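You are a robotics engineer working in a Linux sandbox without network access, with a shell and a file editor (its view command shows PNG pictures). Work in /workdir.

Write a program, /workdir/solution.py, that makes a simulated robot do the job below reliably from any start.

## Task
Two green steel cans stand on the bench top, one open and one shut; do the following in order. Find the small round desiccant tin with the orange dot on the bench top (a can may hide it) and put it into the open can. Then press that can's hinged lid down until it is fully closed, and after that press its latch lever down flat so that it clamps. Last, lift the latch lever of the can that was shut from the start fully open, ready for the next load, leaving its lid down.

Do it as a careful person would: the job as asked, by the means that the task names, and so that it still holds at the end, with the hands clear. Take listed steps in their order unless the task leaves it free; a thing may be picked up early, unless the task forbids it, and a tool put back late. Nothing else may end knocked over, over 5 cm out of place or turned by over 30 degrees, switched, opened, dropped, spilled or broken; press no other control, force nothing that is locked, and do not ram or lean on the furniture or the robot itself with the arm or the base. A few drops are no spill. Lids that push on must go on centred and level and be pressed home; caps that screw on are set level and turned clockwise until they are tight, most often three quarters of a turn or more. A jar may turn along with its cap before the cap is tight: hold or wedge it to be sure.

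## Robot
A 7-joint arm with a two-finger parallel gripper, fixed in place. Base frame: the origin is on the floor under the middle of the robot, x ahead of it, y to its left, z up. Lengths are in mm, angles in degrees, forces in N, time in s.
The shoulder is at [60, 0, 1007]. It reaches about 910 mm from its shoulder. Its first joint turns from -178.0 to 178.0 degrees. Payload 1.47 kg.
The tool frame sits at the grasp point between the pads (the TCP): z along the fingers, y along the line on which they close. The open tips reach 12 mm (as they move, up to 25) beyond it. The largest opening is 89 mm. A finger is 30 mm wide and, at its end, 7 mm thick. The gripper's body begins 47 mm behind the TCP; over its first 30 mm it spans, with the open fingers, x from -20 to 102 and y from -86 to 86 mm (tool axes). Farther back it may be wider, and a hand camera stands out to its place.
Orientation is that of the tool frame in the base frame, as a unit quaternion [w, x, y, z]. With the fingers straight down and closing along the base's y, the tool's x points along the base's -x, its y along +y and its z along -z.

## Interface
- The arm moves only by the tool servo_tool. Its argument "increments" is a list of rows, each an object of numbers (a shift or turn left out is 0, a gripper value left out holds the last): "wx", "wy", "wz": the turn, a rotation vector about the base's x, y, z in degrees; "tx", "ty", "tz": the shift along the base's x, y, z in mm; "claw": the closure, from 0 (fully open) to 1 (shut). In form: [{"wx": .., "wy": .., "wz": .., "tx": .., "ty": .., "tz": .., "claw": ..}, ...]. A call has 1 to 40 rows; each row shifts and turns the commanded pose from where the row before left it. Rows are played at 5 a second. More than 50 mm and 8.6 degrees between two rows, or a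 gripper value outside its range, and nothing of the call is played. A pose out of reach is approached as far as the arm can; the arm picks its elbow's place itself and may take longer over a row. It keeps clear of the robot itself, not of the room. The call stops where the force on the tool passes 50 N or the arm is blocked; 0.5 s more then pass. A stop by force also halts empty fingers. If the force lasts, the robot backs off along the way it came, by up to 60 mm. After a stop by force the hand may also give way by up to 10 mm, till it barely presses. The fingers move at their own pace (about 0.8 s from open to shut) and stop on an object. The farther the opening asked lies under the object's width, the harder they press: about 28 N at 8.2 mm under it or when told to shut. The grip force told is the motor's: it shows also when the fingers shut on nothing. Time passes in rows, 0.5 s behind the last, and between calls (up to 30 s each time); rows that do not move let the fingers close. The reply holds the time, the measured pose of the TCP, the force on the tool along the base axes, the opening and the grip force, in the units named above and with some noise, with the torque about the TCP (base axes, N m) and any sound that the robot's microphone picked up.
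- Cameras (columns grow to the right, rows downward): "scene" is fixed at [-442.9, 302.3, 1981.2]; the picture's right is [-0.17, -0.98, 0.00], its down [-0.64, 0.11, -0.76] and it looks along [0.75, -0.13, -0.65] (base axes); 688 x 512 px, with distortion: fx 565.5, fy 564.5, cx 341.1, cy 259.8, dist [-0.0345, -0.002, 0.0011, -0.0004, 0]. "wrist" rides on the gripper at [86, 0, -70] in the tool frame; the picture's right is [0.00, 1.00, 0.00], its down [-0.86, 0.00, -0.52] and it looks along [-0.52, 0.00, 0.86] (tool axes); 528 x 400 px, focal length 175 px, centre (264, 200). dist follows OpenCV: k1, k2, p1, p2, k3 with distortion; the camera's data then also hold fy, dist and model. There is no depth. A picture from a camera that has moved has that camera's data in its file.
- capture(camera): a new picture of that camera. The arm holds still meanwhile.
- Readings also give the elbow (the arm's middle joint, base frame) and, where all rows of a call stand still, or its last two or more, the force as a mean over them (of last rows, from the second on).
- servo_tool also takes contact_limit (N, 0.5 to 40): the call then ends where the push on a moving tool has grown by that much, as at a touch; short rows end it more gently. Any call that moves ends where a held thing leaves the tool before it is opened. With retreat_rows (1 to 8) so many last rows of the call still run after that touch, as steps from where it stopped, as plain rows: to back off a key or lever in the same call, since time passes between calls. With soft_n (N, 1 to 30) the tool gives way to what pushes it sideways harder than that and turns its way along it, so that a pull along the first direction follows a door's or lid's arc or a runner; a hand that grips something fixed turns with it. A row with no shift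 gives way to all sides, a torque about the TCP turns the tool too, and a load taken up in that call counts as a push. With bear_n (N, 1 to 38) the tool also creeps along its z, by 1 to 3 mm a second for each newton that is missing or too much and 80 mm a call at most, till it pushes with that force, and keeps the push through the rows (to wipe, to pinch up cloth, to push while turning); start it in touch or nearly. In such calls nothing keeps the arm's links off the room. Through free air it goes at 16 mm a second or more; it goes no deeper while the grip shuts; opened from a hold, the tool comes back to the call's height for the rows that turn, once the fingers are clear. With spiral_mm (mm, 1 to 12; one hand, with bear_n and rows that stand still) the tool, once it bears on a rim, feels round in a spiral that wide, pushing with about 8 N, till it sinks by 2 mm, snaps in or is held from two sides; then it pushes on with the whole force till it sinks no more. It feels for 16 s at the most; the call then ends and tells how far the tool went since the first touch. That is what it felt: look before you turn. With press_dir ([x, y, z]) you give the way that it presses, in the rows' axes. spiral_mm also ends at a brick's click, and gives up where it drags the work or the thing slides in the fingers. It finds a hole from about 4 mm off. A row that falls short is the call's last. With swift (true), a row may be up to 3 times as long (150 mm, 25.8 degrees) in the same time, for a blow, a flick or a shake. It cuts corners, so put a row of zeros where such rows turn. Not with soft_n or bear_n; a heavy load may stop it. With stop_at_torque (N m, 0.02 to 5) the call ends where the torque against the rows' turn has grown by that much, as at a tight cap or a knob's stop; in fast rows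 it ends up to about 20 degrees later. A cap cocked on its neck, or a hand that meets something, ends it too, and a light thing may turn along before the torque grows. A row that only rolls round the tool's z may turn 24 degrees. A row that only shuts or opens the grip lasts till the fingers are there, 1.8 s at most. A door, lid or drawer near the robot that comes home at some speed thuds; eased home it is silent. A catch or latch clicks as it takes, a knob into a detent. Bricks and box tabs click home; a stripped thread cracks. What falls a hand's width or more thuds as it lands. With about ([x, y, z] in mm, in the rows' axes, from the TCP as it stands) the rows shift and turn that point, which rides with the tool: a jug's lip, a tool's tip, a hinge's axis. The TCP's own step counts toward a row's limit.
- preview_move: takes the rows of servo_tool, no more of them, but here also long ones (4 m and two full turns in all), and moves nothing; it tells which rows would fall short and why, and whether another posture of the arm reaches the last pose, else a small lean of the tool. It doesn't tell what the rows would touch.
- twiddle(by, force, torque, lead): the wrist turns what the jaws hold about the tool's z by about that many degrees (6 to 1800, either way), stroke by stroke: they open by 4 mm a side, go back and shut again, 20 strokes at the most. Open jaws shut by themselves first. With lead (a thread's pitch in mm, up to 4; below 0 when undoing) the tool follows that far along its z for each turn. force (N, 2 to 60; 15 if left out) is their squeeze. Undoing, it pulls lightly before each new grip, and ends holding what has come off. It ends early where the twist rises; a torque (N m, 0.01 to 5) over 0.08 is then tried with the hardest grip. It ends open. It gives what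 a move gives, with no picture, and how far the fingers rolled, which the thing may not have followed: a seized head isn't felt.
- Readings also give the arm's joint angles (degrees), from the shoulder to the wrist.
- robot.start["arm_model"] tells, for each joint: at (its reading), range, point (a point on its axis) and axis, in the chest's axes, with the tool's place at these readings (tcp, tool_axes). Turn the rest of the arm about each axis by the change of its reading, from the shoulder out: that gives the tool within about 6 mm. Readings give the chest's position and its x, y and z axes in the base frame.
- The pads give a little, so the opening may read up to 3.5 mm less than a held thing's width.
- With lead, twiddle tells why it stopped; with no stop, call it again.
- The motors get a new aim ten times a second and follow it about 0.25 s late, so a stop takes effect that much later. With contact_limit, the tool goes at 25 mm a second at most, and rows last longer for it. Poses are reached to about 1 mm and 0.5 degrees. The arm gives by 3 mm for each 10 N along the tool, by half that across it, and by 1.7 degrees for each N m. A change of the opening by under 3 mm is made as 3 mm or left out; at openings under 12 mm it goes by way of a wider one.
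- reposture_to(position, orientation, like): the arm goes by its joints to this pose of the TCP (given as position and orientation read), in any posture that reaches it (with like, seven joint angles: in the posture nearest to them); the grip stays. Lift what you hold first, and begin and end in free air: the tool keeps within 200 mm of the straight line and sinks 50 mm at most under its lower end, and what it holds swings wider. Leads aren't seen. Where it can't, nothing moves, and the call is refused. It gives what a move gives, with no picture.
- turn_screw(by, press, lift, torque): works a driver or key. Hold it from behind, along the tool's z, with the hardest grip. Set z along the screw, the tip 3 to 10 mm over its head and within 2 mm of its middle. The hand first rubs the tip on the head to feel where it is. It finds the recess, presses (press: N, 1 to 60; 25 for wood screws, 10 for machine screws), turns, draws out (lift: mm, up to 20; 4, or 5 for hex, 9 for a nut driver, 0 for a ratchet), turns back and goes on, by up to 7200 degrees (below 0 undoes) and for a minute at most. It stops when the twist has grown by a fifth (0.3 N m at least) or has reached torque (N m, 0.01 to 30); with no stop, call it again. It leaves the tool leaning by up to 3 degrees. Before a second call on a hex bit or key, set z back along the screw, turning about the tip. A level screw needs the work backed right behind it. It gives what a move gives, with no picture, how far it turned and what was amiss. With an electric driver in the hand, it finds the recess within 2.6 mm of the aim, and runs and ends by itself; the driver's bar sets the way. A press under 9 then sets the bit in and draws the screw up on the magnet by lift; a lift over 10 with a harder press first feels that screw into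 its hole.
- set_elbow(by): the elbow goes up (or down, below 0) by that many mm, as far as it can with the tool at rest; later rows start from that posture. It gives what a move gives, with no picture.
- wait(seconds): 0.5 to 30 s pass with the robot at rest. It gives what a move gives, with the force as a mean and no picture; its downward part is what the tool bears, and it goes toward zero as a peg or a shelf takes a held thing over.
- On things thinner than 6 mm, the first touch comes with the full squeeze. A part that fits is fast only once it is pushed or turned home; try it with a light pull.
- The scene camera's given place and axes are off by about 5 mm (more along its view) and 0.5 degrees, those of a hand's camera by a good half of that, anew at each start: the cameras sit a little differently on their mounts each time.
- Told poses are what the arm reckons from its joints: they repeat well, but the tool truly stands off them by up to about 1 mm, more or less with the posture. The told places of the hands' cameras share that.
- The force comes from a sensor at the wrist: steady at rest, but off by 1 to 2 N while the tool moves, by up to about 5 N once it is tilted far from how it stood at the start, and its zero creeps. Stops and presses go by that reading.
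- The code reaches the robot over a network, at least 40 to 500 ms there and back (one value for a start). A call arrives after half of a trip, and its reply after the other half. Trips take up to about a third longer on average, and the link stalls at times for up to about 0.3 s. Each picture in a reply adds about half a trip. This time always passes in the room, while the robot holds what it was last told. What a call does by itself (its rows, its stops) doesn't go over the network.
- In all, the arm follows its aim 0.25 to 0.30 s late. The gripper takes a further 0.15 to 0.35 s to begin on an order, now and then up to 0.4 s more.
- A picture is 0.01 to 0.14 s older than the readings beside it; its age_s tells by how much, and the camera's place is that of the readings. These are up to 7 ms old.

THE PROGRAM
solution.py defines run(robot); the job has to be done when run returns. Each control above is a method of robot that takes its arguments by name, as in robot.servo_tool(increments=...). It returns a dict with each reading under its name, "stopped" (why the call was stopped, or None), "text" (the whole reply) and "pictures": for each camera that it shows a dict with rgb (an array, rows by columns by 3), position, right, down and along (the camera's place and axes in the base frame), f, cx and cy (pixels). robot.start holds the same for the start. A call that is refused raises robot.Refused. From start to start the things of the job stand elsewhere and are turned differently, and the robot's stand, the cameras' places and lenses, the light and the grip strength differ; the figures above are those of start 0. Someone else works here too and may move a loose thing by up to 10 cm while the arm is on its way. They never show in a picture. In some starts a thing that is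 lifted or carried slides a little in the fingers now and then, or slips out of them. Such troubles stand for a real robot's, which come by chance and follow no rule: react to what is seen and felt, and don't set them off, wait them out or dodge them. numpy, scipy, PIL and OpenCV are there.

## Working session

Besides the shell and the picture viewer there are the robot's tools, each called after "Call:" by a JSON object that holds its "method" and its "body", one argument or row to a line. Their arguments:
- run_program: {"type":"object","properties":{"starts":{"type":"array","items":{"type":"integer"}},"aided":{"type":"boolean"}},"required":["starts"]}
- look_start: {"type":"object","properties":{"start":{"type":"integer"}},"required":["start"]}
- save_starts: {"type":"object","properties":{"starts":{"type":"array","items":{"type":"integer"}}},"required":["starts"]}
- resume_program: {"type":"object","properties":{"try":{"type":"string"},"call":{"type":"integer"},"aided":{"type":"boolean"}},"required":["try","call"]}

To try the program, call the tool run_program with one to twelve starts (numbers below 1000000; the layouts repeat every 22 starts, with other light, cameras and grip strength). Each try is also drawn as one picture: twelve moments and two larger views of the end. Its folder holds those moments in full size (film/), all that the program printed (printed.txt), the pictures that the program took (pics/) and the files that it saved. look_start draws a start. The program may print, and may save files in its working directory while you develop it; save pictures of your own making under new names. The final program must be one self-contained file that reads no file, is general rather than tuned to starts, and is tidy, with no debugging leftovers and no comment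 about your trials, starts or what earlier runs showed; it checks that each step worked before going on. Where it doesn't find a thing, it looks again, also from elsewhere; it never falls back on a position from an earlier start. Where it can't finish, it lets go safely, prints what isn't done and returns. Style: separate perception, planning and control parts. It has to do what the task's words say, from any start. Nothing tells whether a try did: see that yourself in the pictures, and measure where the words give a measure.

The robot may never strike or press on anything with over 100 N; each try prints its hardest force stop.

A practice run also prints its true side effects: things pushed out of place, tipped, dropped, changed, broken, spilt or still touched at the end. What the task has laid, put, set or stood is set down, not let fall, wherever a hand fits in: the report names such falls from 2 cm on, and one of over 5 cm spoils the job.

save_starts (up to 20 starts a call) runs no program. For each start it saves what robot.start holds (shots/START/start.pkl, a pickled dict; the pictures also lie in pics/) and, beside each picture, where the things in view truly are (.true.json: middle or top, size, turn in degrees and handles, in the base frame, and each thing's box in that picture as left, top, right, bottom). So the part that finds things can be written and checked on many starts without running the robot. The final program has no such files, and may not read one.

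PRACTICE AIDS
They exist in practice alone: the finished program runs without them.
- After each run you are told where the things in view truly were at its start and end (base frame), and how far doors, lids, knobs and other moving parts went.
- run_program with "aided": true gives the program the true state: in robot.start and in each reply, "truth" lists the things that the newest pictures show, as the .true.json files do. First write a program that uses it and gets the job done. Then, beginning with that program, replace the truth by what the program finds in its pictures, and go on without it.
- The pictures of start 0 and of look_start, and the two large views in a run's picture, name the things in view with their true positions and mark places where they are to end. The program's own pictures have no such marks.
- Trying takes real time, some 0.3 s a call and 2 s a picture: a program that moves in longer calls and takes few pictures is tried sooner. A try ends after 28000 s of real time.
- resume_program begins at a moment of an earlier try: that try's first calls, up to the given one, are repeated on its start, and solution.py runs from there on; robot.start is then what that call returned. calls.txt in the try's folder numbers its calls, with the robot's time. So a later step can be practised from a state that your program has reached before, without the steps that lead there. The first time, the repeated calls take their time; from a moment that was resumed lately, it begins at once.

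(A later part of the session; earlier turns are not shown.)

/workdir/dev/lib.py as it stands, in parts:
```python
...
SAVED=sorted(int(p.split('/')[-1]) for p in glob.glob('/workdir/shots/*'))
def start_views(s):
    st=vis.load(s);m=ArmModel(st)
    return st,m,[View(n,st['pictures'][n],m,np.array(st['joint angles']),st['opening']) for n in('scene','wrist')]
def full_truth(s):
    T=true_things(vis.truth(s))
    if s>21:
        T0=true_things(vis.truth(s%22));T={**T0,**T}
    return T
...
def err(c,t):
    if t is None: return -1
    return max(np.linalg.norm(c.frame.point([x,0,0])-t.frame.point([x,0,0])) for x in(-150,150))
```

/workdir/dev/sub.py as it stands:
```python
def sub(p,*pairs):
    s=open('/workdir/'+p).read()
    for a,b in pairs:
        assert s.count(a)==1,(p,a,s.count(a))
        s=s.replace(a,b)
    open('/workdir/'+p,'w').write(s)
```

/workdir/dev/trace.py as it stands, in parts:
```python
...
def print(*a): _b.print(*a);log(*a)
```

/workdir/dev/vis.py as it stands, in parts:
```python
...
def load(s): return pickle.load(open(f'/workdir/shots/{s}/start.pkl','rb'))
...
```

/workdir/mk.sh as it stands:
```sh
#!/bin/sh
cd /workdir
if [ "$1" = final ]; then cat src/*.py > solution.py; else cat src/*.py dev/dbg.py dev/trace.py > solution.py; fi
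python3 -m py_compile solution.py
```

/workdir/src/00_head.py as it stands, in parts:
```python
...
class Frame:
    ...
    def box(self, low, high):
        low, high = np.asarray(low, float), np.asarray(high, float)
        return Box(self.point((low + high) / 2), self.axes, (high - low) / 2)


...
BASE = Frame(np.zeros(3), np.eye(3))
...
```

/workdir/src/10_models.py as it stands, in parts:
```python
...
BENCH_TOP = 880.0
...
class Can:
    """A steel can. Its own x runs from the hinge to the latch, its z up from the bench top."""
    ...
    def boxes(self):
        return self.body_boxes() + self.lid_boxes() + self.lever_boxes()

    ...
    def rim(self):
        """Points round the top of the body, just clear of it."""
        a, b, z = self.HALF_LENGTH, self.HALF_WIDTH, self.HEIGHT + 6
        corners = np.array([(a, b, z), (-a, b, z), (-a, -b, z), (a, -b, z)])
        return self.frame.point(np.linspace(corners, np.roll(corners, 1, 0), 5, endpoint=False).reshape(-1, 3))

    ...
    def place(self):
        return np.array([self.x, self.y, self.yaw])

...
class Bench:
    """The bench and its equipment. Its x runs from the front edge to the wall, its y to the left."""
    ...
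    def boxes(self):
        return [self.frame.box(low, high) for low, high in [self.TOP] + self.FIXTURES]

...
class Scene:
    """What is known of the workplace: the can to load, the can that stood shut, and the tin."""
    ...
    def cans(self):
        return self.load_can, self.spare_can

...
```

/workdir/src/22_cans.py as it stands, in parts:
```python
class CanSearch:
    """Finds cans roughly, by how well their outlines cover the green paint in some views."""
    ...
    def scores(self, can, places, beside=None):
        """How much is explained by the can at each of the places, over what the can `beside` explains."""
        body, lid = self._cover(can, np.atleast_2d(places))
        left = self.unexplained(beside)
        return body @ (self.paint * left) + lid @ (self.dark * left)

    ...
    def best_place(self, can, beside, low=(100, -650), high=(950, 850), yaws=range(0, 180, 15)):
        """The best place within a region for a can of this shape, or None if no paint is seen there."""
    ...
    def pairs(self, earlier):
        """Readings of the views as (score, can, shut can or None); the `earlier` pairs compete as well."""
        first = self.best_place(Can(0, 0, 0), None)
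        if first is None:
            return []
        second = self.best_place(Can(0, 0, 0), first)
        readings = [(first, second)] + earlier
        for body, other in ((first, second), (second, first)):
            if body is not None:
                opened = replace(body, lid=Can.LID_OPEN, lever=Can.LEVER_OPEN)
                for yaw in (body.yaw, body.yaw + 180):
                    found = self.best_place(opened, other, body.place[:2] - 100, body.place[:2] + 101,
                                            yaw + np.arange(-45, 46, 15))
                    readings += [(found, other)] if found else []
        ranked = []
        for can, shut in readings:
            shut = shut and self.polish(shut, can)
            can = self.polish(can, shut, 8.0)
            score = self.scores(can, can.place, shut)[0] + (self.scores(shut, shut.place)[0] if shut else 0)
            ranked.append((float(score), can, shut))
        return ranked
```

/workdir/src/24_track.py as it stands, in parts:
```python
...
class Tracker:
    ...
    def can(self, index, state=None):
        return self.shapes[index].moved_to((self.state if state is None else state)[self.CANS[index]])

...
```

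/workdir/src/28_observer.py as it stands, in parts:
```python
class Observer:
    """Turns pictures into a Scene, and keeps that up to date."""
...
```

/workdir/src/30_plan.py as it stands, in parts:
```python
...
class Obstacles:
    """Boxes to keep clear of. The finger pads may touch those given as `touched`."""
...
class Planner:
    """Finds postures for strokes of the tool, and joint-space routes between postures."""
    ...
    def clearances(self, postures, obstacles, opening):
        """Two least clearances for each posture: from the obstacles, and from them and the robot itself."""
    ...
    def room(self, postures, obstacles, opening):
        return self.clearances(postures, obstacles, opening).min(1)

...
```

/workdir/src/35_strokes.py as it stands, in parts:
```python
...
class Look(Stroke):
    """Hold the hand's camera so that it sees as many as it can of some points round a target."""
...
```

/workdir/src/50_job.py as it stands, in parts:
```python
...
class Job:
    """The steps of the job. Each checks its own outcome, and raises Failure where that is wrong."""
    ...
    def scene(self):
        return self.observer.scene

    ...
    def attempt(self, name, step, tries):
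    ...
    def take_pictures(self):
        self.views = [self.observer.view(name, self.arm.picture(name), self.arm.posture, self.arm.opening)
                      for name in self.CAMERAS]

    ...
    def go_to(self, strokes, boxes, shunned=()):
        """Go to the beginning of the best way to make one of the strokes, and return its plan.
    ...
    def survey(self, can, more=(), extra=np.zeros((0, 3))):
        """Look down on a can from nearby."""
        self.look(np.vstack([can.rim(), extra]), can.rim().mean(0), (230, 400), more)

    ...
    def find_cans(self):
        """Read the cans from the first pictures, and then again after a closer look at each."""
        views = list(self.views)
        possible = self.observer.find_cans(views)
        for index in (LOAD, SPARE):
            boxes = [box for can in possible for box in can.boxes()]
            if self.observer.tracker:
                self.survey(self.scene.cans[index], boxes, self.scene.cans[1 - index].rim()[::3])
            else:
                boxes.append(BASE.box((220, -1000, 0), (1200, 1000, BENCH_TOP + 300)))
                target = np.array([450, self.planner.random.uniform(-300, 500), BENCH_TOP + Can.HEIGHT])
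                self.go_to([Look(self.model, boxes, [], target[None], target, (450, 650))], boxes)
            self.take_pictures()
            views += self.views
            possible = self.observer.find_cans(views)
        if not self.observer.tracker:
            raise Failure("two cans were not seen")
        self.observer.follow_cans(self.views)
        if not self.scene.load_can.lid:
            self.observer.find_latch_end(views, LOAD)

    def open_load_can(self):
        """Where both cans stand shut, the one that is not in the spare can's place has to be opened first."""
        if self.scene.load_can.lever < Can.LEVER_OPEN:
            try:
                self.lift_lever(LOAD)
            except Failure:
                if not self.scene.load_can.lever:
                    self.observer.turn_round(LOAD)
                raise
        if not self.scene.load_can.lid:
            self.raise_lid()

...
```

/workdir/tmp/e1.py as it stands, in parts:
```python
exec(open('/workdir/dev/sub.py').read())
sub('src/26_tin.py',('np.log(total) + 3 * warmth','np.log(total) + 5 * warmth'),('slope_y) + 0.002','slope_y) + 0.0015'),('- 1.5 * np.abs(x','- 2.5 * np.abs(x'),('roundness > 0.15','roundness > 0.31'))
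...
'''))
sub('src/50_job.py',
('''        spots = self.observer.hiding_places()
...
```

View /workdir/tmp/a.png

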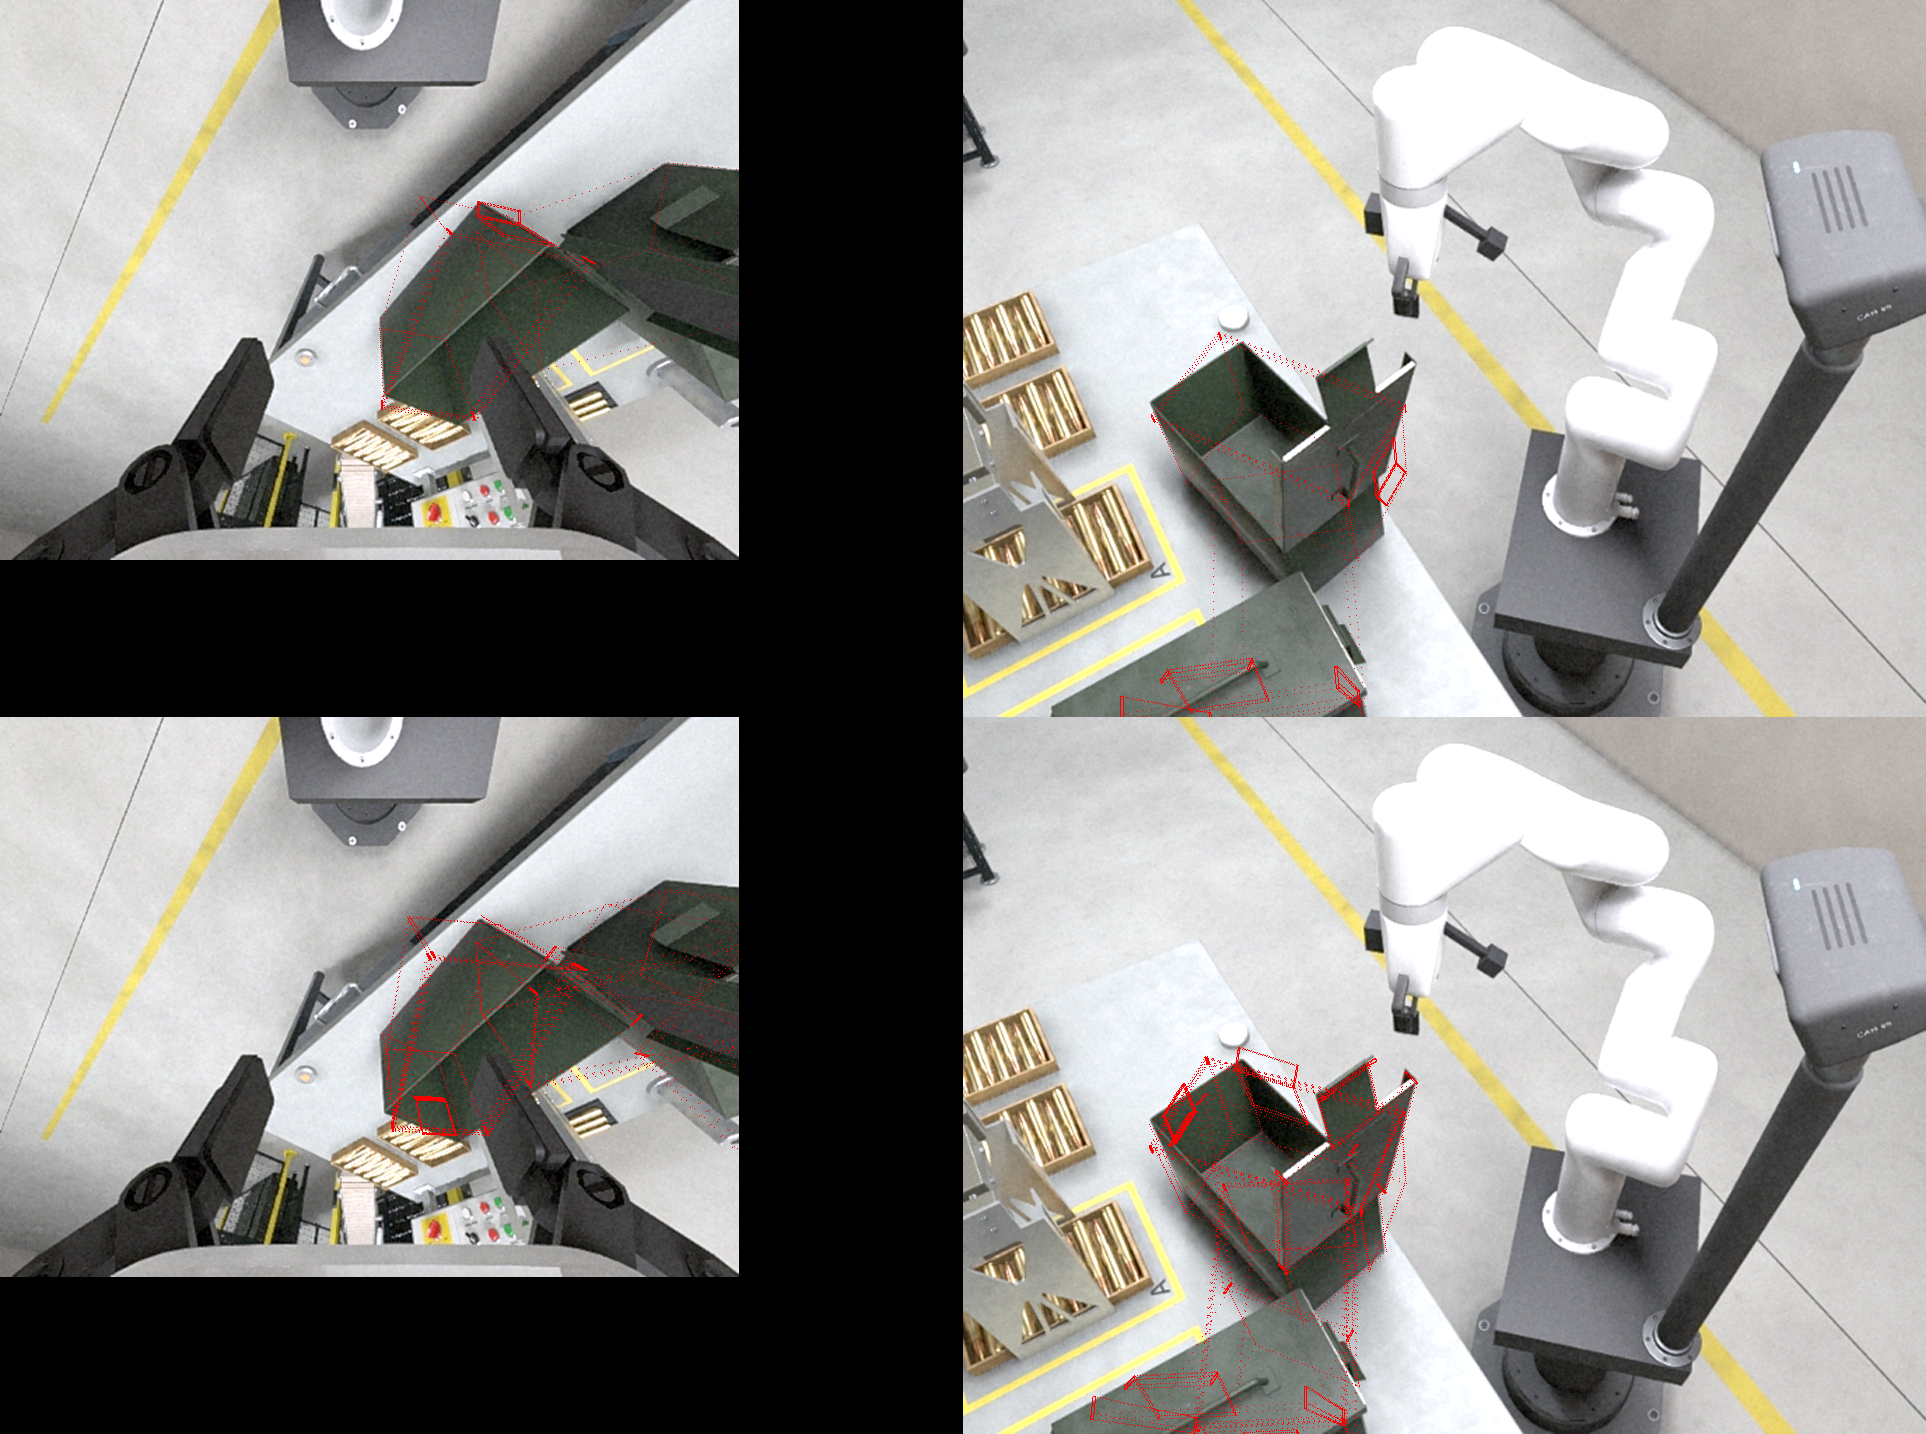

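Call:
{"method": "save_starts", "body": {
  "starts": [174,176,177,178,179,180,181,182,183,184,185,186,187,188,189,190,191,192,193,194]
}}

```text
shots/174: start.pkl, pics/000_scene.true.json, pics/000_wrist.true.json
shots/176: start.pkl, pics/000_scene.true.json, pics/000_wrist.true.json
shots/177: start.pkl, pics/000_scene.true.json, pics/000_wrist.true.json
shots/178: start.pkl, pics/000_scene.true.json, pics/000_wrist.true.json
shots/179: start.pkl, pics/000_scene.true.json, pics/000_wrist.true.json
shots/180: start.pkl, pics/000_scene.true.json, pics/000_wrist.true.json
shots/181: start.pkl, pics/000_scene.true.json, pics/000_wrist.true.json
shots/182: start.pkl, pics/000_scene.true.json, pics/000_wrist.true.json
shots/183: start.pkl, pics/000_scene.true.json, pics/000_wrist.true.json
shots/184: start.pkl, pics/000_scene.true.json, pics/000_wrist.true.json
shots/185: start.pkl, pics/000_scene.true.json, pics/000_wrist.true.json
shots/186: start.pkl, pics/000_scene.true.json, pics/000_wrist.true.json
shots/187: start.pkl, pics/000_scene.true.json, pics/000_wrist.true.json
shots/188: start.pkl, pics/000_scene.true.json, pics/000_wrist.true.json
shots/189: start.pkl, pics/000_scene.true.json, pics/000_wrist.true.json
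shots/190: start.pkl, pics/000_scene.true.json, pics/000_wrist.true.json
shots/191: start.pkl, pics/000_scene.true.json, pics/000_wrist.true.json
shots/192: start.pkl, pics/000_scene.true.json, pics/000_wrist.true.json
shots/193: start.pkl, pics/000_scene.true.json, pics/000_wrist.true.json
shots/194: start.pkl, pics/000_scene.true.json, pics/000_wrist.true.json
```

Call:
{"method": "save_starts", "body": {
  "starts": [195,196,197,198,199,200,201,202,203,204,205,206,207,208,209,210,211,212,213,214]
}}

```text
shots/195: start.pkl, pics/000_scene.true.json, pics/000_wrist.true.json
shots/196: start.pkl, pics/000_scene.true.json, pics/000_wrist.true.json
shots/197: start.pkl, pics/000_scene.true.json, pics/000_wrist.true.json
shots/198: start.pkl, pics/000_scene.true.json, pics/000_wrist.true.json
shots/199: start.pkl, pics/000_scene.true.json, pics/000_wrist.true.json
shots/200: start.pkl, pics/000_scene.true.json, pics/000_wrist.true.json
shots/201: start.pkl, pics/000_scene.true.json, pics/000_wrist.true.json
shots/202: start.pkl, pics/000_scene.true.json, pics/000_wrist.true.json
shots/203: start.pkl, pics/000_scene.true.json, pics/000_wrist.true.json
shots/204: start.pkl, pics/000_scene.true.json, pics/000_wrist.true.json
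shots/205: start.pkl, pics/000_scene.true.json, pics/000_wrist.true.json
shots/206: start.pkl, pics/000_scene.true.json, pics/000_wrist.true.json
shots/207: start.pkl, pics/000_scene.true.json, pics/000_wrist.true.json
shots/208: start.pkl, pics/000_scene.true.json, pics/000_wrist.true.json
shots/209: start.pkl, pics/000_scene.true.json, pics/000_wrist.true.json
shots/210: start.pkl, pics/000_scene.true.json, pics/000_wrist.true.json
shots/211: start.pkl, pics/000_scene.true.json, pics/000_wrist.true.json
shots/212: start.pkl, pics/000_scene.true.json, pics/000_wrist.true.json
shots/213: start.pkl, pics/000_scene.true.json, pics/000_wrist.true.json
shots/214: start.pkl, pics/000_scene.true.json, pics/000_wrist.true.json
```

```bash
cd /workdir; ls shots | sort -n | tr '\n' ' '; sed -n 29,60p dev/dbg.py; cat src/20_view.py
```

```text
0 1 2 3 4 5 6 7 8 9 10 11 12 13 14 15 16 17 18 19 20 21 22 23 24 25 26 30 32 47 69 91 174 176 177 178 179 180 181 182 183 184 185 186 187 188 189 190 191 192 193 194 195 196 197 198 199 200 201 202 203 204 205 206 207 208 209 210 211 212 213 214 def true_things(T):
    out={}
    for t in T:
        if 'desiccant' in t['name']: out['tin']=np.array(t['centre'])
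    lids=[t for t in T if t['name']=='can lid'];levers=[t for t in T if t['name']=='can latch']
    for t in T:
        if t['name'].startswith('waiting') and 'centre' in t:
            yaw=t['yaw']+90;u=turn(UP,yaw)[:,0];c=np.array(t['centre'])-4.5*u
            lid=[l for l in lids if np.linalg.norm(np.array(l['pivot'][:2])-(c-150.5*u)[:2])<20]
            can=Can(c[0],c[1],yaw,lid[0]['now'] if lid else 103.)
            lev=[l for l in levers if np.linalg.norm(np.array(l['pivot'])-can.lever_frame.origin)<20]
            out['open']=replace(can,lever=lev[0]['now'] if lev else 70.)
    for l in levers:
        if 'open' in out and np.linalg.norm(np.array(l['pivot'])-out['open'].lever_frame.origin)<20: continue
        if l['pivot'][2]>1100: continue
        u=np.cross(UP,unit(l['axis']));c=np.array(l['pivot'])-155*u
        out['shut']=Can(c[0],c[1],np.degrees(np.arctan2(u[1],u[0])),0,l['now'])
    return out
def true_bench(shut): return Bench(shut)
# ======================================================================================
# Perception
# ======================================================================================

def entry_depths(origins, directions, halves):
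    """Where rays enter a box that is centred on the origin of their axes; infinite if they miss."""
    near, far = np.float32(0), np.float32(np.inf)
    for k in range(3):
        inverse = 1 / np.where(np.abs(directions[..., k]) < 1e-6, np.float32(1e-6), directions[..., k])
        middle, reach = -origins[..., k] * inverse, np.float32(halves[k]) * np.abs(inverse)
        near, far = np.maximum(near, middle - reach), np.minimum(far, middle + reach)
    return np.where(near < far, near, np.float32(np.inf))


def first_hits(origin, directions, boxes):
    """Distance along each ray to the nearest of the boxes."""
    depths = np.full(directions.shape[:-1], np.inf)
    for box in boxes:
        depths = np.minimum(depths, entry_depths((origin - box.centre) @ box.axes, directions @ box.axes, box.half))
    return depths


def in_sight(origin, points, boxes, tolerance=6.0):
    """Whether no box stands between a viewpoint and each of the points."""
    distances = np.linalg.norm(points - origin, axis=-1)
    return first_hits(origin, (points - origin) / distances[..., None], boxes) > distances - tolerance


def sample(image, pixels):
    """Bilinear values of an image at an array of (column, row) places."""
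    places = np.asarray(pixels, np.float32).reshape(-1, 2)[:, ::-1].T
    return ndimage.map_coordinates(image, places, order=1, mode="nearest").reshape(np.shape(pixels)[:-1])


class View:
    """One picture with its camera, and the places in it where the robot hides the room."""
    MASK_STEP = 4

    def __init__(self, name, picture, model, posture, opening, white=None):
        """`white` is the colour of light grey in this camera; if not given it is taken from the picture."""
        self.name = name
        self.told = self.camera = camera_pose(picture)
        self.focal = np.array([picture["f"], picture.get("fy", picture["f"])], float)
        self.centre = np.array([picture["cx"], picture["cy"]], float)
        self.distortion = np.array(picture.get("dist", np.zeros(5)), float)
        self.size = np.array(picture["rgb"].shape[1::-1])
        self.free = self._free_of_robot(model, posture, opening)
        self.white = self._light_grey(picture["rgb"]) if white is None else white
        self.rgb = (picture["rgb"] / self.white).astype(np.float32)
        self.grey = cv2.GaussianBlur(self.rgb.mean(2), (0, 0), 0.7)
        self.paint = self._paint()
        self.darkness = np.maximum(self.paint, np.tanh((0.36 - self.grey) / 0.08))

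    def project(self, points, camera=None):
        """Pixels of points; those behind the camera or far off its axis come out beyond the picture."""
        local = (camera or self.camera).local(points)
        depth = np.maximum(local[..., 2], np.linalg.norm(local[..., :2], axis=-1) / 2.5 + 1e-6)
        x, y = local[..., 0] / depth, local[..., 1] / depth
        k1, k2, p1, p2, k3 = self.distortion
        r2 = x * x + y * y
        limited = np.minimum(r2, 2.0)
        scale = 1 + limited * (k1 + limited * (k2 + limited * k3))
        bent = np.stack([x * scale + 2 * p1 * x * y + p2 * (r2 + 2 * x * x),
                         y * scale + 2 * p2 * x * y + p1 * (r2 + 2 * y * y)], -1)
        return bent * self.focal + self.centre

    def rays(self, pixels):
        """Unit directions through pixels."""
        plane = ((np.asarray(pixels, float) - self.centre) / self.focal).reshape(-1, 1, 2)
        if self.distortion.any() and len(plane):
            plane = cv2.undistortPoints(plane, np.eye(3), self.distortion)
        local = np.concatenate([plane[:, 0], np.ones((len(plane), 1))], 1)
        return unit(local @ self.camera.axes.T).reshape(np.shape(pixels)[:-1] + (3,))

    def grid(self, step):
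        columns, rows = (np.arange(step / 2 - 0.5, extent, step) for extent in self.size)
        return np.stack(np.meshgrid(columns, rows), -1)

    def shows(self, pixels, border=2):
        """Whether pixels lie in the picture and clear of the robot."""
        inside = ((pixels > border) & (pixels < self.size - 1 - border)).all(-1)
        cells = np.where(inside[..., None], pixels + 0.5, 0).astype(int) // self.MASK_STEP
        return inside & self.free[cells[..., 1], cells[..., 0]]

    def _free_of_robot(self, model, posture, opening):
        rays, origin = self.rays(self.grid(self.MASK_STEP)).astype(np.float32), self.camera.origin
        offsets = model.spheres(posture, opening)[0] - origin
        distances = np.linalg.norm(offsets, axis=1)
        radii = model.radii + 2 + 0.008 * distances
        apart = distances > radii + 15
        limits = np.sqrt(distances[apart] ** 2 - radii[apart] ** 2)
        hidden = (rays @ offsets[apart].T.astype(np.float32) > limits).any(-1)
        boxes = [BASE.box(low, high) for low, high in model.STAND]
        boxes += [model.tool_frame(posture).box(low, high) for low, high in model.hand_outline(opening)]
        hidden |= np.isfinite(first_hits(origin, rays, boxes))
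        return ~ndimage.binary_dilation(hidden)

    def _light_grey(self, rgb):
        pixels = rgb[self.MASK_STEP // 2::self.MASK_STEP, self.MASK_STEP // 2::self.MASK_STEP][self.free] + 1.0
        brightness = pixels.mean(1)
        level = np.percentile(brightness, 80)
        light = pixels[(brightness > 0.7 * level) & (brightness <= max(level, 245))]
        return level * np.median(light / light.mean(1, keepdims=True), axis=0)

    def _paint(self):
        """How much each pixel looks like the cans' dark green paint, from -1 to 1."""
        red, green, blue = cv2.split(cv2.GaussianBlur(self.rgb, (0, 0), 1.6))
        odds = (2.7 - 13 * np.maximum((red + green + blue) / 3, 0.18)
                + 240 * np.clip(green - (red + blue) / 2, 0, 0.03) - 42 * np.maximum(red - blue, 0))
        return np.tanh(odds / 2)
```

```bash
cd /workdir; cat > tmp/t10.py <<'EOF'
exec(open('dev/lib.py').read())
from multiprocessing import Pool
def one(s):
    st,m,V=start_views(s);V=V[::-1];T=full_truth(s);o=Observer(m);P=Planner(m);q=np.array(st['joint angles'])
    t=time.time();pos=o.find_cans(V);t=time.time()-t
    if 'open' not in T or 'shut' not in T: return s,'notruth'
    if not o.tracker: return s,'NONE %d'%len(pos)
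    e=[err(c,k) for c,k in zip(o.scene.cans,(T['open'],T['shut']))]
    cover=min(err(c,T['open']) for c in pos if c.lid==T['open'].lid) if any(c.lid==T['open'].lid for c in pos) else -1
    return s,('BAD ' if max(e)>15 or o.scene.load_can.lid!=T['open'].lid else 'ok ')+'%.0f %.0f lid %.0f/%.0f n%d cover %.0f room %.0f %.1fs'%(*e,o.scene.load_can.lid,T['open'].lid,len(pos),cover,P.room(q,Obstacles(o.scene.boxes()),89)[0],t)
with Pool(2) as p: R=p.map(one,SAVED)
for s,r in R:
    if not r.startswith('ok'): print(s,s%22,r)
print(sum(r.startswith('ok') for s,r in R),len(R), max(float(r.split()[-1][:-1]) for s,r in R if r[-1]=='s'))
EOF
OMP_NUM_THREADS=1 OPENBLAS_NUM_THREADS=1 python3 tmp/t10.py
```

```text
3 3 BAD 675 672 lid 103/-0 n10 cover 304 room 32 0.7s
25 3 BAD 677 669 lid 103/-0 n8 cover 302 room 35 0.7s
47 3 BAD 674 673 lid 103/-0 n10 cover 301 room 34 0.7s
69 3 BAD 672 674 lid 103/-0 n8 cover 302 room 37 1.1s
91 3 BAD 672 671 lid 103/-0 n6 cover 303 room 39 1.1s
174 20 BAD 250 516 lid 103/103 n6 cover 12 room -16 0.6s
179 3 BAD 669 676 lid 103/-0 n8 cover 306 room 36 0.7s
196 20 BAD 554 525 lid 103/103 n6 cover 16 room -67 0.7s
201 3 BAD 619 670 lid 103/-0 n10 cover 303 room 34 0.7s
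63 72 1.5
```

```bash
cd /workdir; cat > tmp/e.py <<'EOF'
exec(open('dev/sub.py').read())
sub('src/22_cans.py',
('''                    readings += [(found, other)] if found else []
''','''                    readings += [(found, self.best_place(Can(0, 0, 0), found))] if found else []
'''))
EOF
python3 tmp/e.py; OMP_NUM_THREADS=1 OPENBLAS_NUM_THREADS=1 python3 tmp/t10.py; cat > tmp/t11.py <<'EOF'
exec(open('dev/lib.py').read())
for s in map(int,sys.argv[1:]):
    st,m,V=start_views(s);V=V[::-1];T=full_truth(s);print(s,T['open'],T['shut'])
    S=CanSearch(V)
    for sc,a,b in sorted(S.pairs([]),key=lambda r:-r[0]): print('  %.0f'%sc,a.place.round(),a.lid,b and b.place.round())
    print('  truth %.0f'%(S.scores(T['open'],T['open'].place,T['shut'])[0]+S.scores(T['shut'],T['shut'].place)[0]))
EOF
python3 tmp/t11.py 174 196 20 3 179
```

```text
3 3 BAD 683 671 lid 103/-0 n10 cover 304 room 33 1.0s
25 3 BAD 677 669 lid 103/-0 n8 cover 302 room 35 1.0s
47 3 BAD 675 672 lid 103/-0 n10 cover 301 room 33 0.9s
69 3 BAD 672 674 lid 103/-0 n8 cover 302 room 37 1.3s
91 3 BAD 673 671 lid 103/-0 n6 cover 300 room 39 1.6s
179 3 BAD 669 676 lid 103/-0 n8 cover 303 room 36 0.9s
194 18 BAD 270 265 lid 103/103 n6 cover 7 room 77 0.8s
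201 3 BAD 619 670 lid 103/-0 n10 cover 303 room 34 1.0s
64 72 2.4
174 Can(x=np.float64(501.2259824442456), y=np.float64(174.45087565756762), yaw=-33.0, lid=103.0, lever=70.0) Can(x=np.float64(438.60155108391484), y=np.float64(509.60155108391484), yaw=np.float64(-135.0), lid=0, lever=-0.0)
  449 [503. 187. -34.] 103.0 [439. 512.  44.]
  386 [415. 360. -74.] 103.0 [507. 182. 147.]
  380 [402. 527.  87.] 103.0 [502. 175. 147.]
  350 [424. 332. 102.] 0.0 [492. 139.  -4.]
  truth 439
196 Can(x=np.float64(501.2259824442456), y=np.float64(174.45087565756762), yaw=-33.0, lid=103.0, lever=70.0) Can(x=np.float64(438.60155108391484), y=np.float64(509.60155108391484), yaw=np.float64(-135.0), lid=0, lever=-0.0)
  467 [500. 189. -34.] 103.0 [435. 508.  45.]
  409 [437. 505.  64.] 103.0 [501. 185. 146.]
  399 [416. 378. -72.] 103.0 [501. 177. 149.]
  363 [426. 348. 107.] 0.0 [502. 184. 147.]
  truth 453
20 Can(x=np.float64(501.2259824442456), y=np.float64(174.45087565756762), yaw=-33.0, lid=103.0, lever=70.0) Can(x=np.float64(438.60155108391484), y=np.float64(509.60155108391484), yaw=np.float64(-135.0), lid=0, lever=-0.0)
  358 [511. 174. -37.] 103.0 [444. 505.  46.]
  353 [508. 178. 146.] 0.0 [443. 504.  45.]
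  352 [ 444.  506. -135.] 103.0 [506. 168. 148.]
  333 [478. 544.  45.] 103.0 [505. 169. 149.]
  178 [510. 177. 146.] 103.0 [444. 504.  46.]
  truth 345
3 Can(x=np.float64(473.75), y=np.float64(-285.10288568297005), yaw=-60.0, lid=-0.0, lever=0.0) Can(x=np.float64(670.0), y=np.float64(200.0), yaw=np.float64(180.0), lid=0, lever=-0.0)
  255 [ 472. -281.  123.] 0.0 [699. 241.   1.]
  247 [714. 246.  -7.] 103.0 [ 480. -273.  127.]
  242 [710. 268. 146.] 103.0 [ 473. -278.  124.]
  232 [ 475. -268.  136.] 103.0 [696. 237.   6.]
  216 [ 489. -286.  -71.] 103.0 [702. 242. 166.]
  truth 237
179 Can(x=np.float64(473.75), y=np.float64(-285.10288568297005), yaw=-60.0, lid=-0.0, lever=0.0) Can(x=np.float64(670.0), y=np.float64(200.0), yaw=np.float64(180.0), lid=0, lever=-0.0)
  281 [ 472. -291.  120.] 0.0 [672. 204.  -3.]
  274 [673. 199.  -4.] 103.0 [ 474. -292.  120.]
  253 [ 471. -294.  120.] 103.0 [673. 202.  -1.]
  251 [664. 197. 177.] 103.0 [ 472. -289.  121.]
  227 [ 480. -292.  -61.] 103.0 [673. 201.  -2.]
  truth 275
```

```bash
cd /workdir; cat > tmp/e.py <<'EOF'
exec(open('dev/sub.py').read())
sub('src/50_job.py',
('''            boxes = [box for can in possible for box in can.boxes()]
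            if self.observer.tracker:
                self.survey(self.scene.cans[index], boxes, self.scene.cans[1 - index].rim()[::3])
            else:
                boxes.append(BASE.box((220, -1000, 0), (1200, 1000, BENCH_TOP + 300)))
                target = np.array([450, self.planner.random.uniform(-300, 500), BENCH_TOP + Can.HEIGHT])
                self.go_to([Look(self.model, boxes, [], target[None], target, (450, 650))], boxes)
            self.take_pictures()
''','''            self.look_for_can(index, [box for can in possible for box in can.boxes()])
            self.take_pictures()
'''),
('''    def open_load_can(self):
''','''    def look_for_can(self, index, boxes):
        """Look from nearby; or from high up, if the cans were not seen or their reading leaves the arm no way."""
        def from_nearby():
            self.survey(self.scene.cans[index], boxes, self.scene.cans[1 - index].rim()[::3])

        if not (self.observer.tracker and self.attempt("going to a can", from_nearby, 1)):
            boxes = boxes + [BASE.box((220, -1000, 0), (1200, 1000, BENCH_TOP + 300))]
            target = np.array([450, self.planner.random.uniform(-300, 500), BENCH_TOP + Can.HEIGHT])
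            self.go_to([Look(self.model, boxes, [], target[None], target, (450, 650))], boxes)

    def open_load_can(self):
'''))
EOF
python3 tmp/e.py; cat > tmp/t12.py <<'EOF'
exec(open('dev/lib.py').read())
from multiprocessing import Pool
class R:
    Refused=KeyError
def one(s):
    r=R();r.start=vis.load(s);j=Job(r);T=full_truth(s);out=[]
    pos=j.observer.find_cans(j.views);boxes=[b for c in pos for b in c.boxes()]
    true=Obstacles(Scene(Bench(T['shut']),T['open'],T['shut']).boxes())
    def travel(goal,obstacles,opening=None,allowed=None):
        route=j.planner.route(j.arm.posture,goal,obstacles,89,allowed)
        if route is None: return False
        N=[j.arm.posture]+route
        out.append(j.planner.clearances(np.vstack([np.linspace(a,b,30) for a,b in zip(N,N[1:])]),true,89)[:,0].min());return True
    j.arm.travel=travel
    for k in range(4):
        if k==1: j.observer.tracker=None
        try: j.look_for_can(0,boxes)
        except Failure: out.append(-999)
    return s,np.round(out)
with Pool(2) as p: Z=p.map(one,SAVED)
for s,r in Z:
    if r.min()<28: print(s,s%22,r)
print(np.percentile([r for s,r in Z],[0,10,50],axis=0))
EOF
time OMP_NUM_THREADS=1 OPENBLAS_NUM_THREADS=1 python3 tmp/t12.py
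```

```text
0 0 [13. 13. 13. 13.]
8 8 [10. 10. 10. 10.]
11 11 [20. 18. 19. 21.]
13 13 [168. 201.  26. 132.]
19 19 [30. 27. 20.  9.]
22 0 [13. 13. 13. 13.]
30 8 [10. 10. 10. 10.]
176 0 [14. 11. 14. 10.]
184 8 [10. 10. 10. 10.]
187 11 [20. 20. 20. 20.]
189 13 [167. 201.  27. 201.]
195 19 [30. 11. 12. 30.]
198 0 [13.  8. 14. 14.]
206 8 [10. 10. 10. 10.]
209 11 [21. 21. 21. 21.]
[[ 10.    8.   10.    9. ]
 [ 14.6  13.   14.   13.1]
 [125.  144.5  53.  132. ]]
real	1m21.605s
user	2m31.028s
sys	0m2.968s
```

```bash
cd /workdir; awk 'length>120' src/*.py; ./mk.sh
```

```text
(no output)
```

Call:
{"method": "run_program", "body": {
  "starts": [174,194,196,201,198,195,209,206]
}}

```text
start 174: the program ran to its end; ended at 192 s after 106 calls; force stops 0; side effects: none; picture: runs/040_start174/film.png
truly, at the start (base frame, mm): orange-dot desiccant tin middle [699.0, -141.0, 887.0], turned -68.0 degrees; can lid middle [342.0, 279.0, 1209.0], turned to 103.0 degrees (shut 0.0, open 103.0); can latch middle [315.0, 296.0, 1401.0], turned to 70.0 degrees (shut 0.0, open 70.0); can latch middle [326.0, 396.0, 1022.0], turned to -0.0 degrees (shut 0.0, open 70.0); waiting unmarked steel can middle [505.0, 172.0, 971.0], turned -123.0 degrees
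truly, at the end (base frame, mm): can lid middle [502.0, 172.0, 1066.0], turned to -0.0 degrees (shut 0.0, open 103.0); can latch middle [634.0, 85.0, 1022.0], turned to -0.0 degrees (shut 0.0, open 70.0); can latch middle [301.0, 369.0, 1054.0], turned to 70.0 degrees (shut 0.0, open 70.0); can lid middle [438.0, 508.0, 1066.0], turned to -0.0 degrees (shut 0.0, open 103.0); lot 2210 steel can middle [436.0, 506.0, 971.0], turned 135.0 degrees; waiting unmarked steel can middle [504.0, 171.0, 971.0], turned -124.0 degrees
truly, parts that move: can lid turns from 0 (shut) to 103 (open) degrees: 103 at the start, -0 to 103 on the way, -0 at the end; can latch turns from 0 (shut) to 70 (open) degrees: 70 at the start, 70 to 70 on the way, 70 at the end; can latch turns from 0 (shut) to 70 (open) degrees: -0 at the start, -0 to -0 on the way, -0 at the end; can lid turns from 0 (shut) to 103 (open) degrees: 103 at the start, -0 to 103 on the way, -0 at the end; can lid turns from 0 (shut) to 103 (open) degrees: -0 at the start, -0 to 0.4 on the way, -0 at the end; bench scale tare button slides from 0 (shut) to 2 (open) mm: -0 at the start, -0 to -0 on the way, -0 at the end; right bench drawer slides from 0 (shut) to 360 (open) mm: 0 at the start, 0 to 0 on the way, 0 at the end; can latch turns from 0 (shut) to 70 (open) degrees: 67.9 at the start, 67.9 to 67.9 on the way, 67.9 at the end
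The job is done.
refused 0

start 194: the program ran to its end; ended at 183 s after 97 calls; force stops 0; side effects: none; picture: runs/040_start194/film.png
truly, at the start (base frame, mm): orange-dot desiccant tin middle [773.0, -21.0, 887.0], turned -115.0 degrees; waiting unmarked steel can top [440.0, 317.0, 883.0], turned -48.0 degrees; can lid middle [298.0, 190.0, 1209.0], turned to 103.0 degrees (shut 0.0, open 103.0); can latch middle [274.0, 169.0, 1401.0], turned to 70.0 degrees (shut 0.0, open 70.0); can latch middle [326.0, 467.0, 1022.0], turned to -0.0 degrees (shut 0.0, open 70.0); waiting unmarked steel can middle [443.0, 320.0, 971.0], turned -48.0 degrees
truly, at the end (base frame, mm): can lid middle [442.0, 317.0, 1066.0], turned to -0.0 degrees (shut 0.0, open 103.0); can latch middle [561.0, 421.0, 1022.0], turned to -0.0 degrees (shut 0.0, open 70.0); can latch middle [300.0, 441.0, 1053.0], turned to 69.5 degrees (shut 0.0, open 70.0); can lid middle [437.0, 578.0, 1066.0], turned to -0.0 degrees (shut 0.0, open 103.0); waiting unmarked steel can middle [444.0, 319.0, 971.0], turned -49.0 degrees; lot 2210 steel can middle [435.0, 577.0, 971.0], turned 135.0 degrees
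truly, parts that move: can lid turns from 0 (shut) to 103 (open) degrees: 103 at the start, -0 to 103 on the way, -0 at the end; can latch turns from 0 (shut) to 70 (open) degrees: 70 at the start, 70 to 70 on the way, 70 at the end; can latch turns from 0 (shut) to 70 (open) degrees: -0 at the start, -0 to 69.6 on the way, 69.5 at the end; can lid turns from 0 (shut) to 103 (open) degrees: 103 at the start, -0 to 103 on the way, -0 at the end; can lid turns from 0 (shut) to 103 (open) degrees: -0 at the start, -0 to -0 on the way, -0 at the end; right bench drawer slides from 0 (shut) to 360 (open) mm: 0 at the start, 0 to 0 on the way, 0 at the end; can latch turns from 0 (shut) to 70 (open) degrees: 68 at the start, 68 to 68 on the way, 68 at the end; can latch turns from 0 (shut) to 70 (open) degrees: 45.7 at the start, 0 to 45.7 on the way, -0 at the end
The job is done.
refused 0

start 196: the program ran to its end; ended at 202 s after 110 calls; force stops 0; side effects: none; picture: runs/040_start196/film.png
truly, at the start (base frame, mm): orange-dot desiccant tin middle [699.0, -141.0, 887.0], turned -68.0 degrees; can lid middle [342.0, 279.0, 1209.0], turned to 103.0 degrees (shut 0.0, open 103.0); can latch middle [315.0, 296.0, 1401.0], turned to 70.0 degrees (shut 0.0, open 70.0); can latch middle [326.0, 396.0, 1022.0], turned to -0.0 degrees (shut 0.0, open 70.0); waiting unmarked steel can middle [505.0, 172.0, 971.0], turned -123.0 degrees
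truly, at the end (base frame, mm): can lid middle [503.0, 174.0, 1066.0], turned to -0.0 degrees (shut 0.0, open 103.0); can latch middle [635.0, 87.0, 1022.0], turned to -0.0 degrees (shut 0.0, open 70.0); can latch middle [300.0, 370.0, 1054.0], turned to 69.9 degrees (shut 0.0, open 70.0); can lid middle [437.0, 508.0, 1066.0], turned to -0.0 degrees (shut 0.0, open 103.0); lot 2210 steel can middle [435.0, 506.0, 971.0], turned 135.0 degrees; waiting unmarked steel can middle [505.0, 172.0, 971.0], turned -123.0 degrees
truly, parts that move: can lid turns from 0 (shut) to 103 (open) degrees: 103 at the start, -0 to 103 on the way, -0 at the end; can latch turns from 0 (shut) to 70 (open) degrees: 70 at the start, 70 to 70 on the way, 70 at the end; can latch turns from 0 (shut) to 70 (open) degrees: -0 at the start, -0 to -0 on the way, 0 at the end; right bench drawer slides from 0 (shut) to 360 (open) mm: 0 at the start, 0 to 0 on the way, 0 at the end; can lid turns from 0 (shut) to 103 (open) degrees: 103 at the start, -0 to 103 on the way, -0 at the end; can lid turns from 0 (shut) to 103 (open) degrees: -0 at the start, -0 to 0.5 on the way, -0 at the end; bench scale tare button slides from 0 (shut) to 2 (open) mm: -0 at the start, -0 to -0 on the way, -0 at the end; can latch turns from 0 (shut) to 70 (open) degrees: 68.3 at the start, 68.3 to 68.3 on the way, 68.3 at the end
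The job is done.
refused 0

start 201: the program ran to its end; ended at 306 s after 179 calls; force stops 0; side effects: none; picture: runs/040_start201/film.png
truly, at the start (base frame, mm): orange-dot desiccant tin middle [551.0, -624.0, 887.0], turned -141.0 degrees; can lid middle [475.0, -286.0, 1066.0], turned to -0.0 degrees (shut 0.0, open 103.0); can latch middle [555.0, -422.0, 1022.0], turned to 0.0 degrees (shut 0.0, open 70.0); can latch middle [510.0, 200.0, 1022.0], turned to -0.0 degrees (shut 0.0, open 70.0); waiting unmarked steel can middle [476.0, -289.0, 971.0], turned -150.0 degrees; can lid middle [668.0, 200.0, 1066.0], turned to -0.0 degrees (shut 0.0, open 103.0)
truly, at the end (base frame, mm): can lid middle [474.0, -287.0, 1066.0], turned to -0.0 degrees (shut 0.0, open 103.0); can latch middle [553.0, -423.0, 1022.0], turned to -0.0 degrees (shut 0.0, open 70.0); can latch middle [474.0, 200.0, 1054.0], turned to 70.0 degrees (shut 0.0, open 70.0); can lid middle [668.0, 200.0, 1066.0], turned to -0.0 degrees (shut 0.0, open 103.0); lot 2210 steel can middle [666.0, 200.0, 971.0], turned 90.0 degrees
truly, parts that move: can lid turns from 0 (shut) to 103 (open) degrees: -0 at the start, -0 to 103 on the way, -0 at the end; can latch turns from 0 (shut) to 70 (open) degrees: 0 at the start, 0 to 70 on the way, 69.9 at the end; can latch turns from 0 (shut) to 70 (open) degrees: -0 at the start, -0 to 70 on the way, 70 at the end; can lid turns from 0 (shut) to 103 (open) degrees: -0 at the start, -0 to 0.3 on the way, -0 at the end; bench scale tare button slides from 0 (shut) to 2 (open) mm: -0 at the start, -0 to -0 on the way, -0 at the end; can lid turns from 0 (shut) to 103 (open) degrees: -0 at the start, -0 to 103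 on the way, -0 at the end; right bench drawer slides from 0 (shut) to 360 (open) mm: 0 at the start, 0 to 0 on the way, 0 at the end; can latch turns from 0 (shut) to 70 (open) degrees: 70 at the start, 70 to 70 on the way, 70 at the end
While swinging the lever: the fingers missed the lever
While making sure that a can is open: the lever is seen only 0 degrees open
The job is done.
refused 0

start 198: the program ran to its end; ended at 306 s after 152 calls; force stops 0; side effects: none; picture: runs/040_start198/film.png
truly, at the start (base frame, mm): orange-dot desiccant tin middle [778.0, 181.0, 887.0], turned -72.0 degrees; can lid middle [323.0, 163.0, 1209.0], turned to 103.0 degrees (shut 0.0, open 103.0); can latch middle [304.0, 138.0, 1401.0], turned to 70.0 degrees (shut 0.0, open 70.0); can latch middle [255.0, 538.0, 1022.0], turned to -0.0 degrees (shut 0.0, open 70.0); waiting unmarked steel can middle [440.0, 319.0, 971.0], turned -37.0 degrees
truly, at the end (base frame, mm): can lid middle [438.0, 317.0, 1066.0], turned to -0.0 degrees (shut 0.0, open 103.0); can latch middle [532.0, 443.0, 1022.0], turned to -0.0 degrees (shut 0.0, open 70.0); can latch middle [228.0, 514.0, 1054.0], turned to 70.0 degrees (shut 0.0, open 70.0); can lid middle [366.0, 651.0, 1066.0], turned to -0.0 degrees (shut 0.0, open 103.0); lot 2210 steel can middle [364.0, 649.0, 971.0], turned 135.0 degrees; waiting unmarked steel can middle [440.0, 319.0, 971.0], turned -37.0 degrees; bench scale tare button middle [135.0, 871.0, 944.0], slid to -0.0 (shut 0.0, open 2.0)
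truly, parts that move: can lid turns from 0 (shut) to 103 (open) degrees: 103 at the start, -0 to 103 on the way, -0 at the end; can latch turns from 0 (shut) to 70 (open) degrees: 70 at the start, 70 to 70 on the way, 70 at the end; can latch turns from 0 (shut) to 70 (open) degrees: -0 at the start, -0 to -0 on the way, -0 at the end; can lid turns from 0 (shut) to 103 (open) degrees: 103 at the start, 103 to 103 on the way, 103 at the end; can lid turns from 0 (shut) to 103 (open) degrees: -0 at the start, -0 to -0 on the way, -0 at the end; can latch turns from 0 (shut) to 70 (open) degrees: 70 at the start, 70 to 70 on the way, 70 at the end; right bench drawer slides from 0 (shut) to 360 (open) mm: 0 at the start, 0 to 0 on the way, 0 at the end; can latch turns from 0 (shut) to 70 (open) degrees: 68.7 at the start, 68.7 to 68.7 on the way, 68.7 at the end
While putting the tin into the open can: the tin could not be lifted
The job is done.
refused 1

start 195: the program ran to its end; ended at 227 s after 100 calls; force stops 0; side effects: none; picture: runs/040_start195/film.png
truly, at the start (base frame, mm): orange-dot desiccant tin middle [832.0, -124.0, 887.0], turned -57.0 degrees; can lid middle [570.0, 40.0, 1209.0], turned to 103.0 degrees (shut 0.0, open 103.0); can latch middle [575.0, 9.0, 1401.0], turned to 70.0 degrees (shut 0.0, open 70.0); can latch middle [290.0, 502.0, 1022.0], turned to -0.0 degrees (shut 0.0, open 70.0); waiting unmarked steel can middle [533.0, 231.0, 971.0], turned 11.0 degrees
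truly, at the end (base frame, mm): can lid middle [533.0, 229.0, 1066.0], turned to -0.0 degrees (shut 0.0, open 103.0); can latch middle [504.0, 384.0, 1022.0], turned to -0.0 degrees (shut 0.0, open 70.0); can latch middle [264.0, 477.0, 1053.0], turned to 69.5 degrees (shut 0.0, open 70.0); can lid middle [402.0, 614.0, 1066.0], turned to -0.0 degrees (shut 0.0, open 103.0); lot 2210 steel can middle [400.0, 612.0, 971.0], turned 135.0 degrees; waiting unmarked steel can middle [533.0, 231.0, 971.0], turned 11.0 degrees
truly, parts that move: can lid turns from 0 (shut) to 103 (open) degrees: 103 at the start, 103 to 103 on the way, 103 at the end; can latch turns from 0 (shut) to 70 (open) degrees: 70 at the start, 70 to 70 on the way, 70 at the end; can latch turns from 0 (shut) to 70 (open) degrees: -0 at the start, -0 to 70 on the way, 69.5 at the end; can lid turns from 0 (shut) to 103 (open) degrees: 103 at the start, -0 to 103 on the way, -0 at the end; can lid turns from 0 (shut) to 103 (open) degrees: -0 at the start, -0 to 0.1 on the way, -0 at the end; can latch turns from 0 (shut) to 70 (open) degrees: 68.6 at the start, 68.6 to 68.6 on the way, 68.6 at the end; can latch turns from 0 (shut) to 70 (open) degrees: 47.3 at the start, -0 to 47.3 on the way, -0 at the end; bench scale tare button slides from 0 (shut) to 2 (open) mm: -0 at the start, -0 to -0 on the way, -0 at the end
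The job is done.
refused 1

start 209: the program ran to its end; ended at 260 s after 138 calls; force stops 0; side effects: none; picture: runs/040_start209/film.png
truly, at the start (base frame, mm): orange-dot desiccant tin middle [667.0, -129.0, 887.0], turned 36.0 degrees; can lid middle [454.0, 93.0, 1209.0], turned to 103.0 degrees (shut 0.0, open 103.0); can latch middle [461.0, 62.0, 1401.0], turned to 70.0 degrees (shut 0.0, open 70.0); can latch middle [220.0, 502.0, 1022.0], turned to -0.0 degrees (shut 0.0, open 70.0); waiting unmarked steel can middle [409.0, 283.0, 971.0], turned 13.0 degrees
truly, at the end (base frame, mm): can lid middle [414.0, 268.0, 1066.0], turned to -0.0 degrees (shut 0.0, open 103.0); can latch middle [378.0, 422.0, 1022.0], turned to -0.0 degrees (shut 0.0, open 70.0); can latch middle [193.0, 476.0, 1054.0], turned to 69.7 degrees (shut 0.0, open 70.0); can lid middle [331.0, 614.0, 1066.0], turned to -0.0 degrees (shut 0.0, open 103.0); lot 2210 steel can middle [329.0, 612.0, 971.0], turned 135.0 degrees; waiting unmarked steel can middle [413.0, 271.0, 971.0], turned 13.0 degrees
truly, parts that move: can lid turns from 0 (shut) to 103 (open) degrees: 103 at the start, 2.5 to 103 on the way, 2.5 at the end; can latch turns from 0 (shut) to 70 (open) degrees: 70 at the start, 70 to 70 on the way, 70 at the end; can latch turns from 0 (shut) to 70 (open) degrees: -0 at the start, -0 to 70 on the way, 69.7 at the end; can lid turns from 0 (shut) to 103 (open) degrees: 103 at the start, 2.5 to 103 on the way, 2.5 at the end; can lid turns from 0 (shut) to 103 (open) degrees: -0 at the start, -0 to 0.2 on the way, -0 at the end; right bench drawer slides from 0 (shut) to 360 (open) mm: 0 at the start, 0 to 0 on the way,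 0 at the end; can latch turns from 0 (shut) to 70 (open) degrees: 68.5 at the start, 68.5 to 68.5 on the way, 68.5 at the end; can latch turns from 0 (shut) to 70 (open) degrees: 70 at the start, 70 to 70 on the way, 70 at the end
While putting the tin into the open can: the fingers missed the tin
While closing that can's lid: the lid stood 11 mm over its shut place
The job is done.
refused 0

start 206: the program ran to its end; ended at 223 s after 119 calls; force stops 0; side effects: none; picture: runs/040_start206/film.png
truly, at the start (base frame, mm): orange-dot desiccant tin middle [598.0, -278.0, 887.0], turned -136.0 degrees; can lid middle [458.0, 132.0, 1209.0], turned to 103.0 degrees (shut 0.0, open 103.0); can latch middle [439.0, 156.0, 1401.0], turned to 70.0 degrees (shut 0.0, open 70.0); can latch middle [610.0, 450.0, 1022.0], turned to -0.0 degrees (shut 0.0, open 70.0); waiting unmarked steel can middle [578.0, -23.0, 971.0], turned -142.0 degrees
truly, at the end (base frame, mm): can lid middle [576.0, -21.0, 1066.0], turned to -0.0 degrees (shut 0.0, open 103.0); can latch middle [672.0, -146.0, 1022.0], turned to -0.0 degrees (shut 0.0, open 70.0); can latch middle [574.0, 450.0, 1054.0], turned to 70.0 degrees (shut 0.0, open 70.0); can lid middle [769.0, 450.0, 1066.0], turned to -0.0 degrees (shut 0.0, open 103.0); lot 2210 steel can middle [766.0, 450.0, 971.0], turned 90.0 degrees
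truly, parts that move: can lid turns from 0 (shut) to 103 (open) degrees: 103 at the start, -0 to 103 on the way, -0 at the end; can latch turns from 0 (shut) to 70 (open) degrees: 70 at the start, 70 to 70 on the way, 70 at the end; can latch turns from 0 (shut) to 70 (open) degrees: -0 at the start, -0 to 70 on the way, 70 at the end; can lid turns from 0 (shut) to 103 (open) degrees: 103 at the start, -0 to 103 on the way, -0 at the end; can lid turns from 0 (shut) to 103 (open) degrees: -0 at the start, -0 to 0.4 on the way, -0 at the end; right bench drawer slides from 0 (shut) to 360 (open) mm: 0 at the start, 0 to 0 on the way, 0 at the end; can latch turns from 0 (shut) to 70 (open) degrees: 68.5 at the start, 68.5 to 68.5 on the way, 68.5 at the end; can latch turns from 0 (shut) to 70 (open) degrees: 48 at the start, -0 to 48 on the way, -0 at the end
The job is done.
refused 0
```

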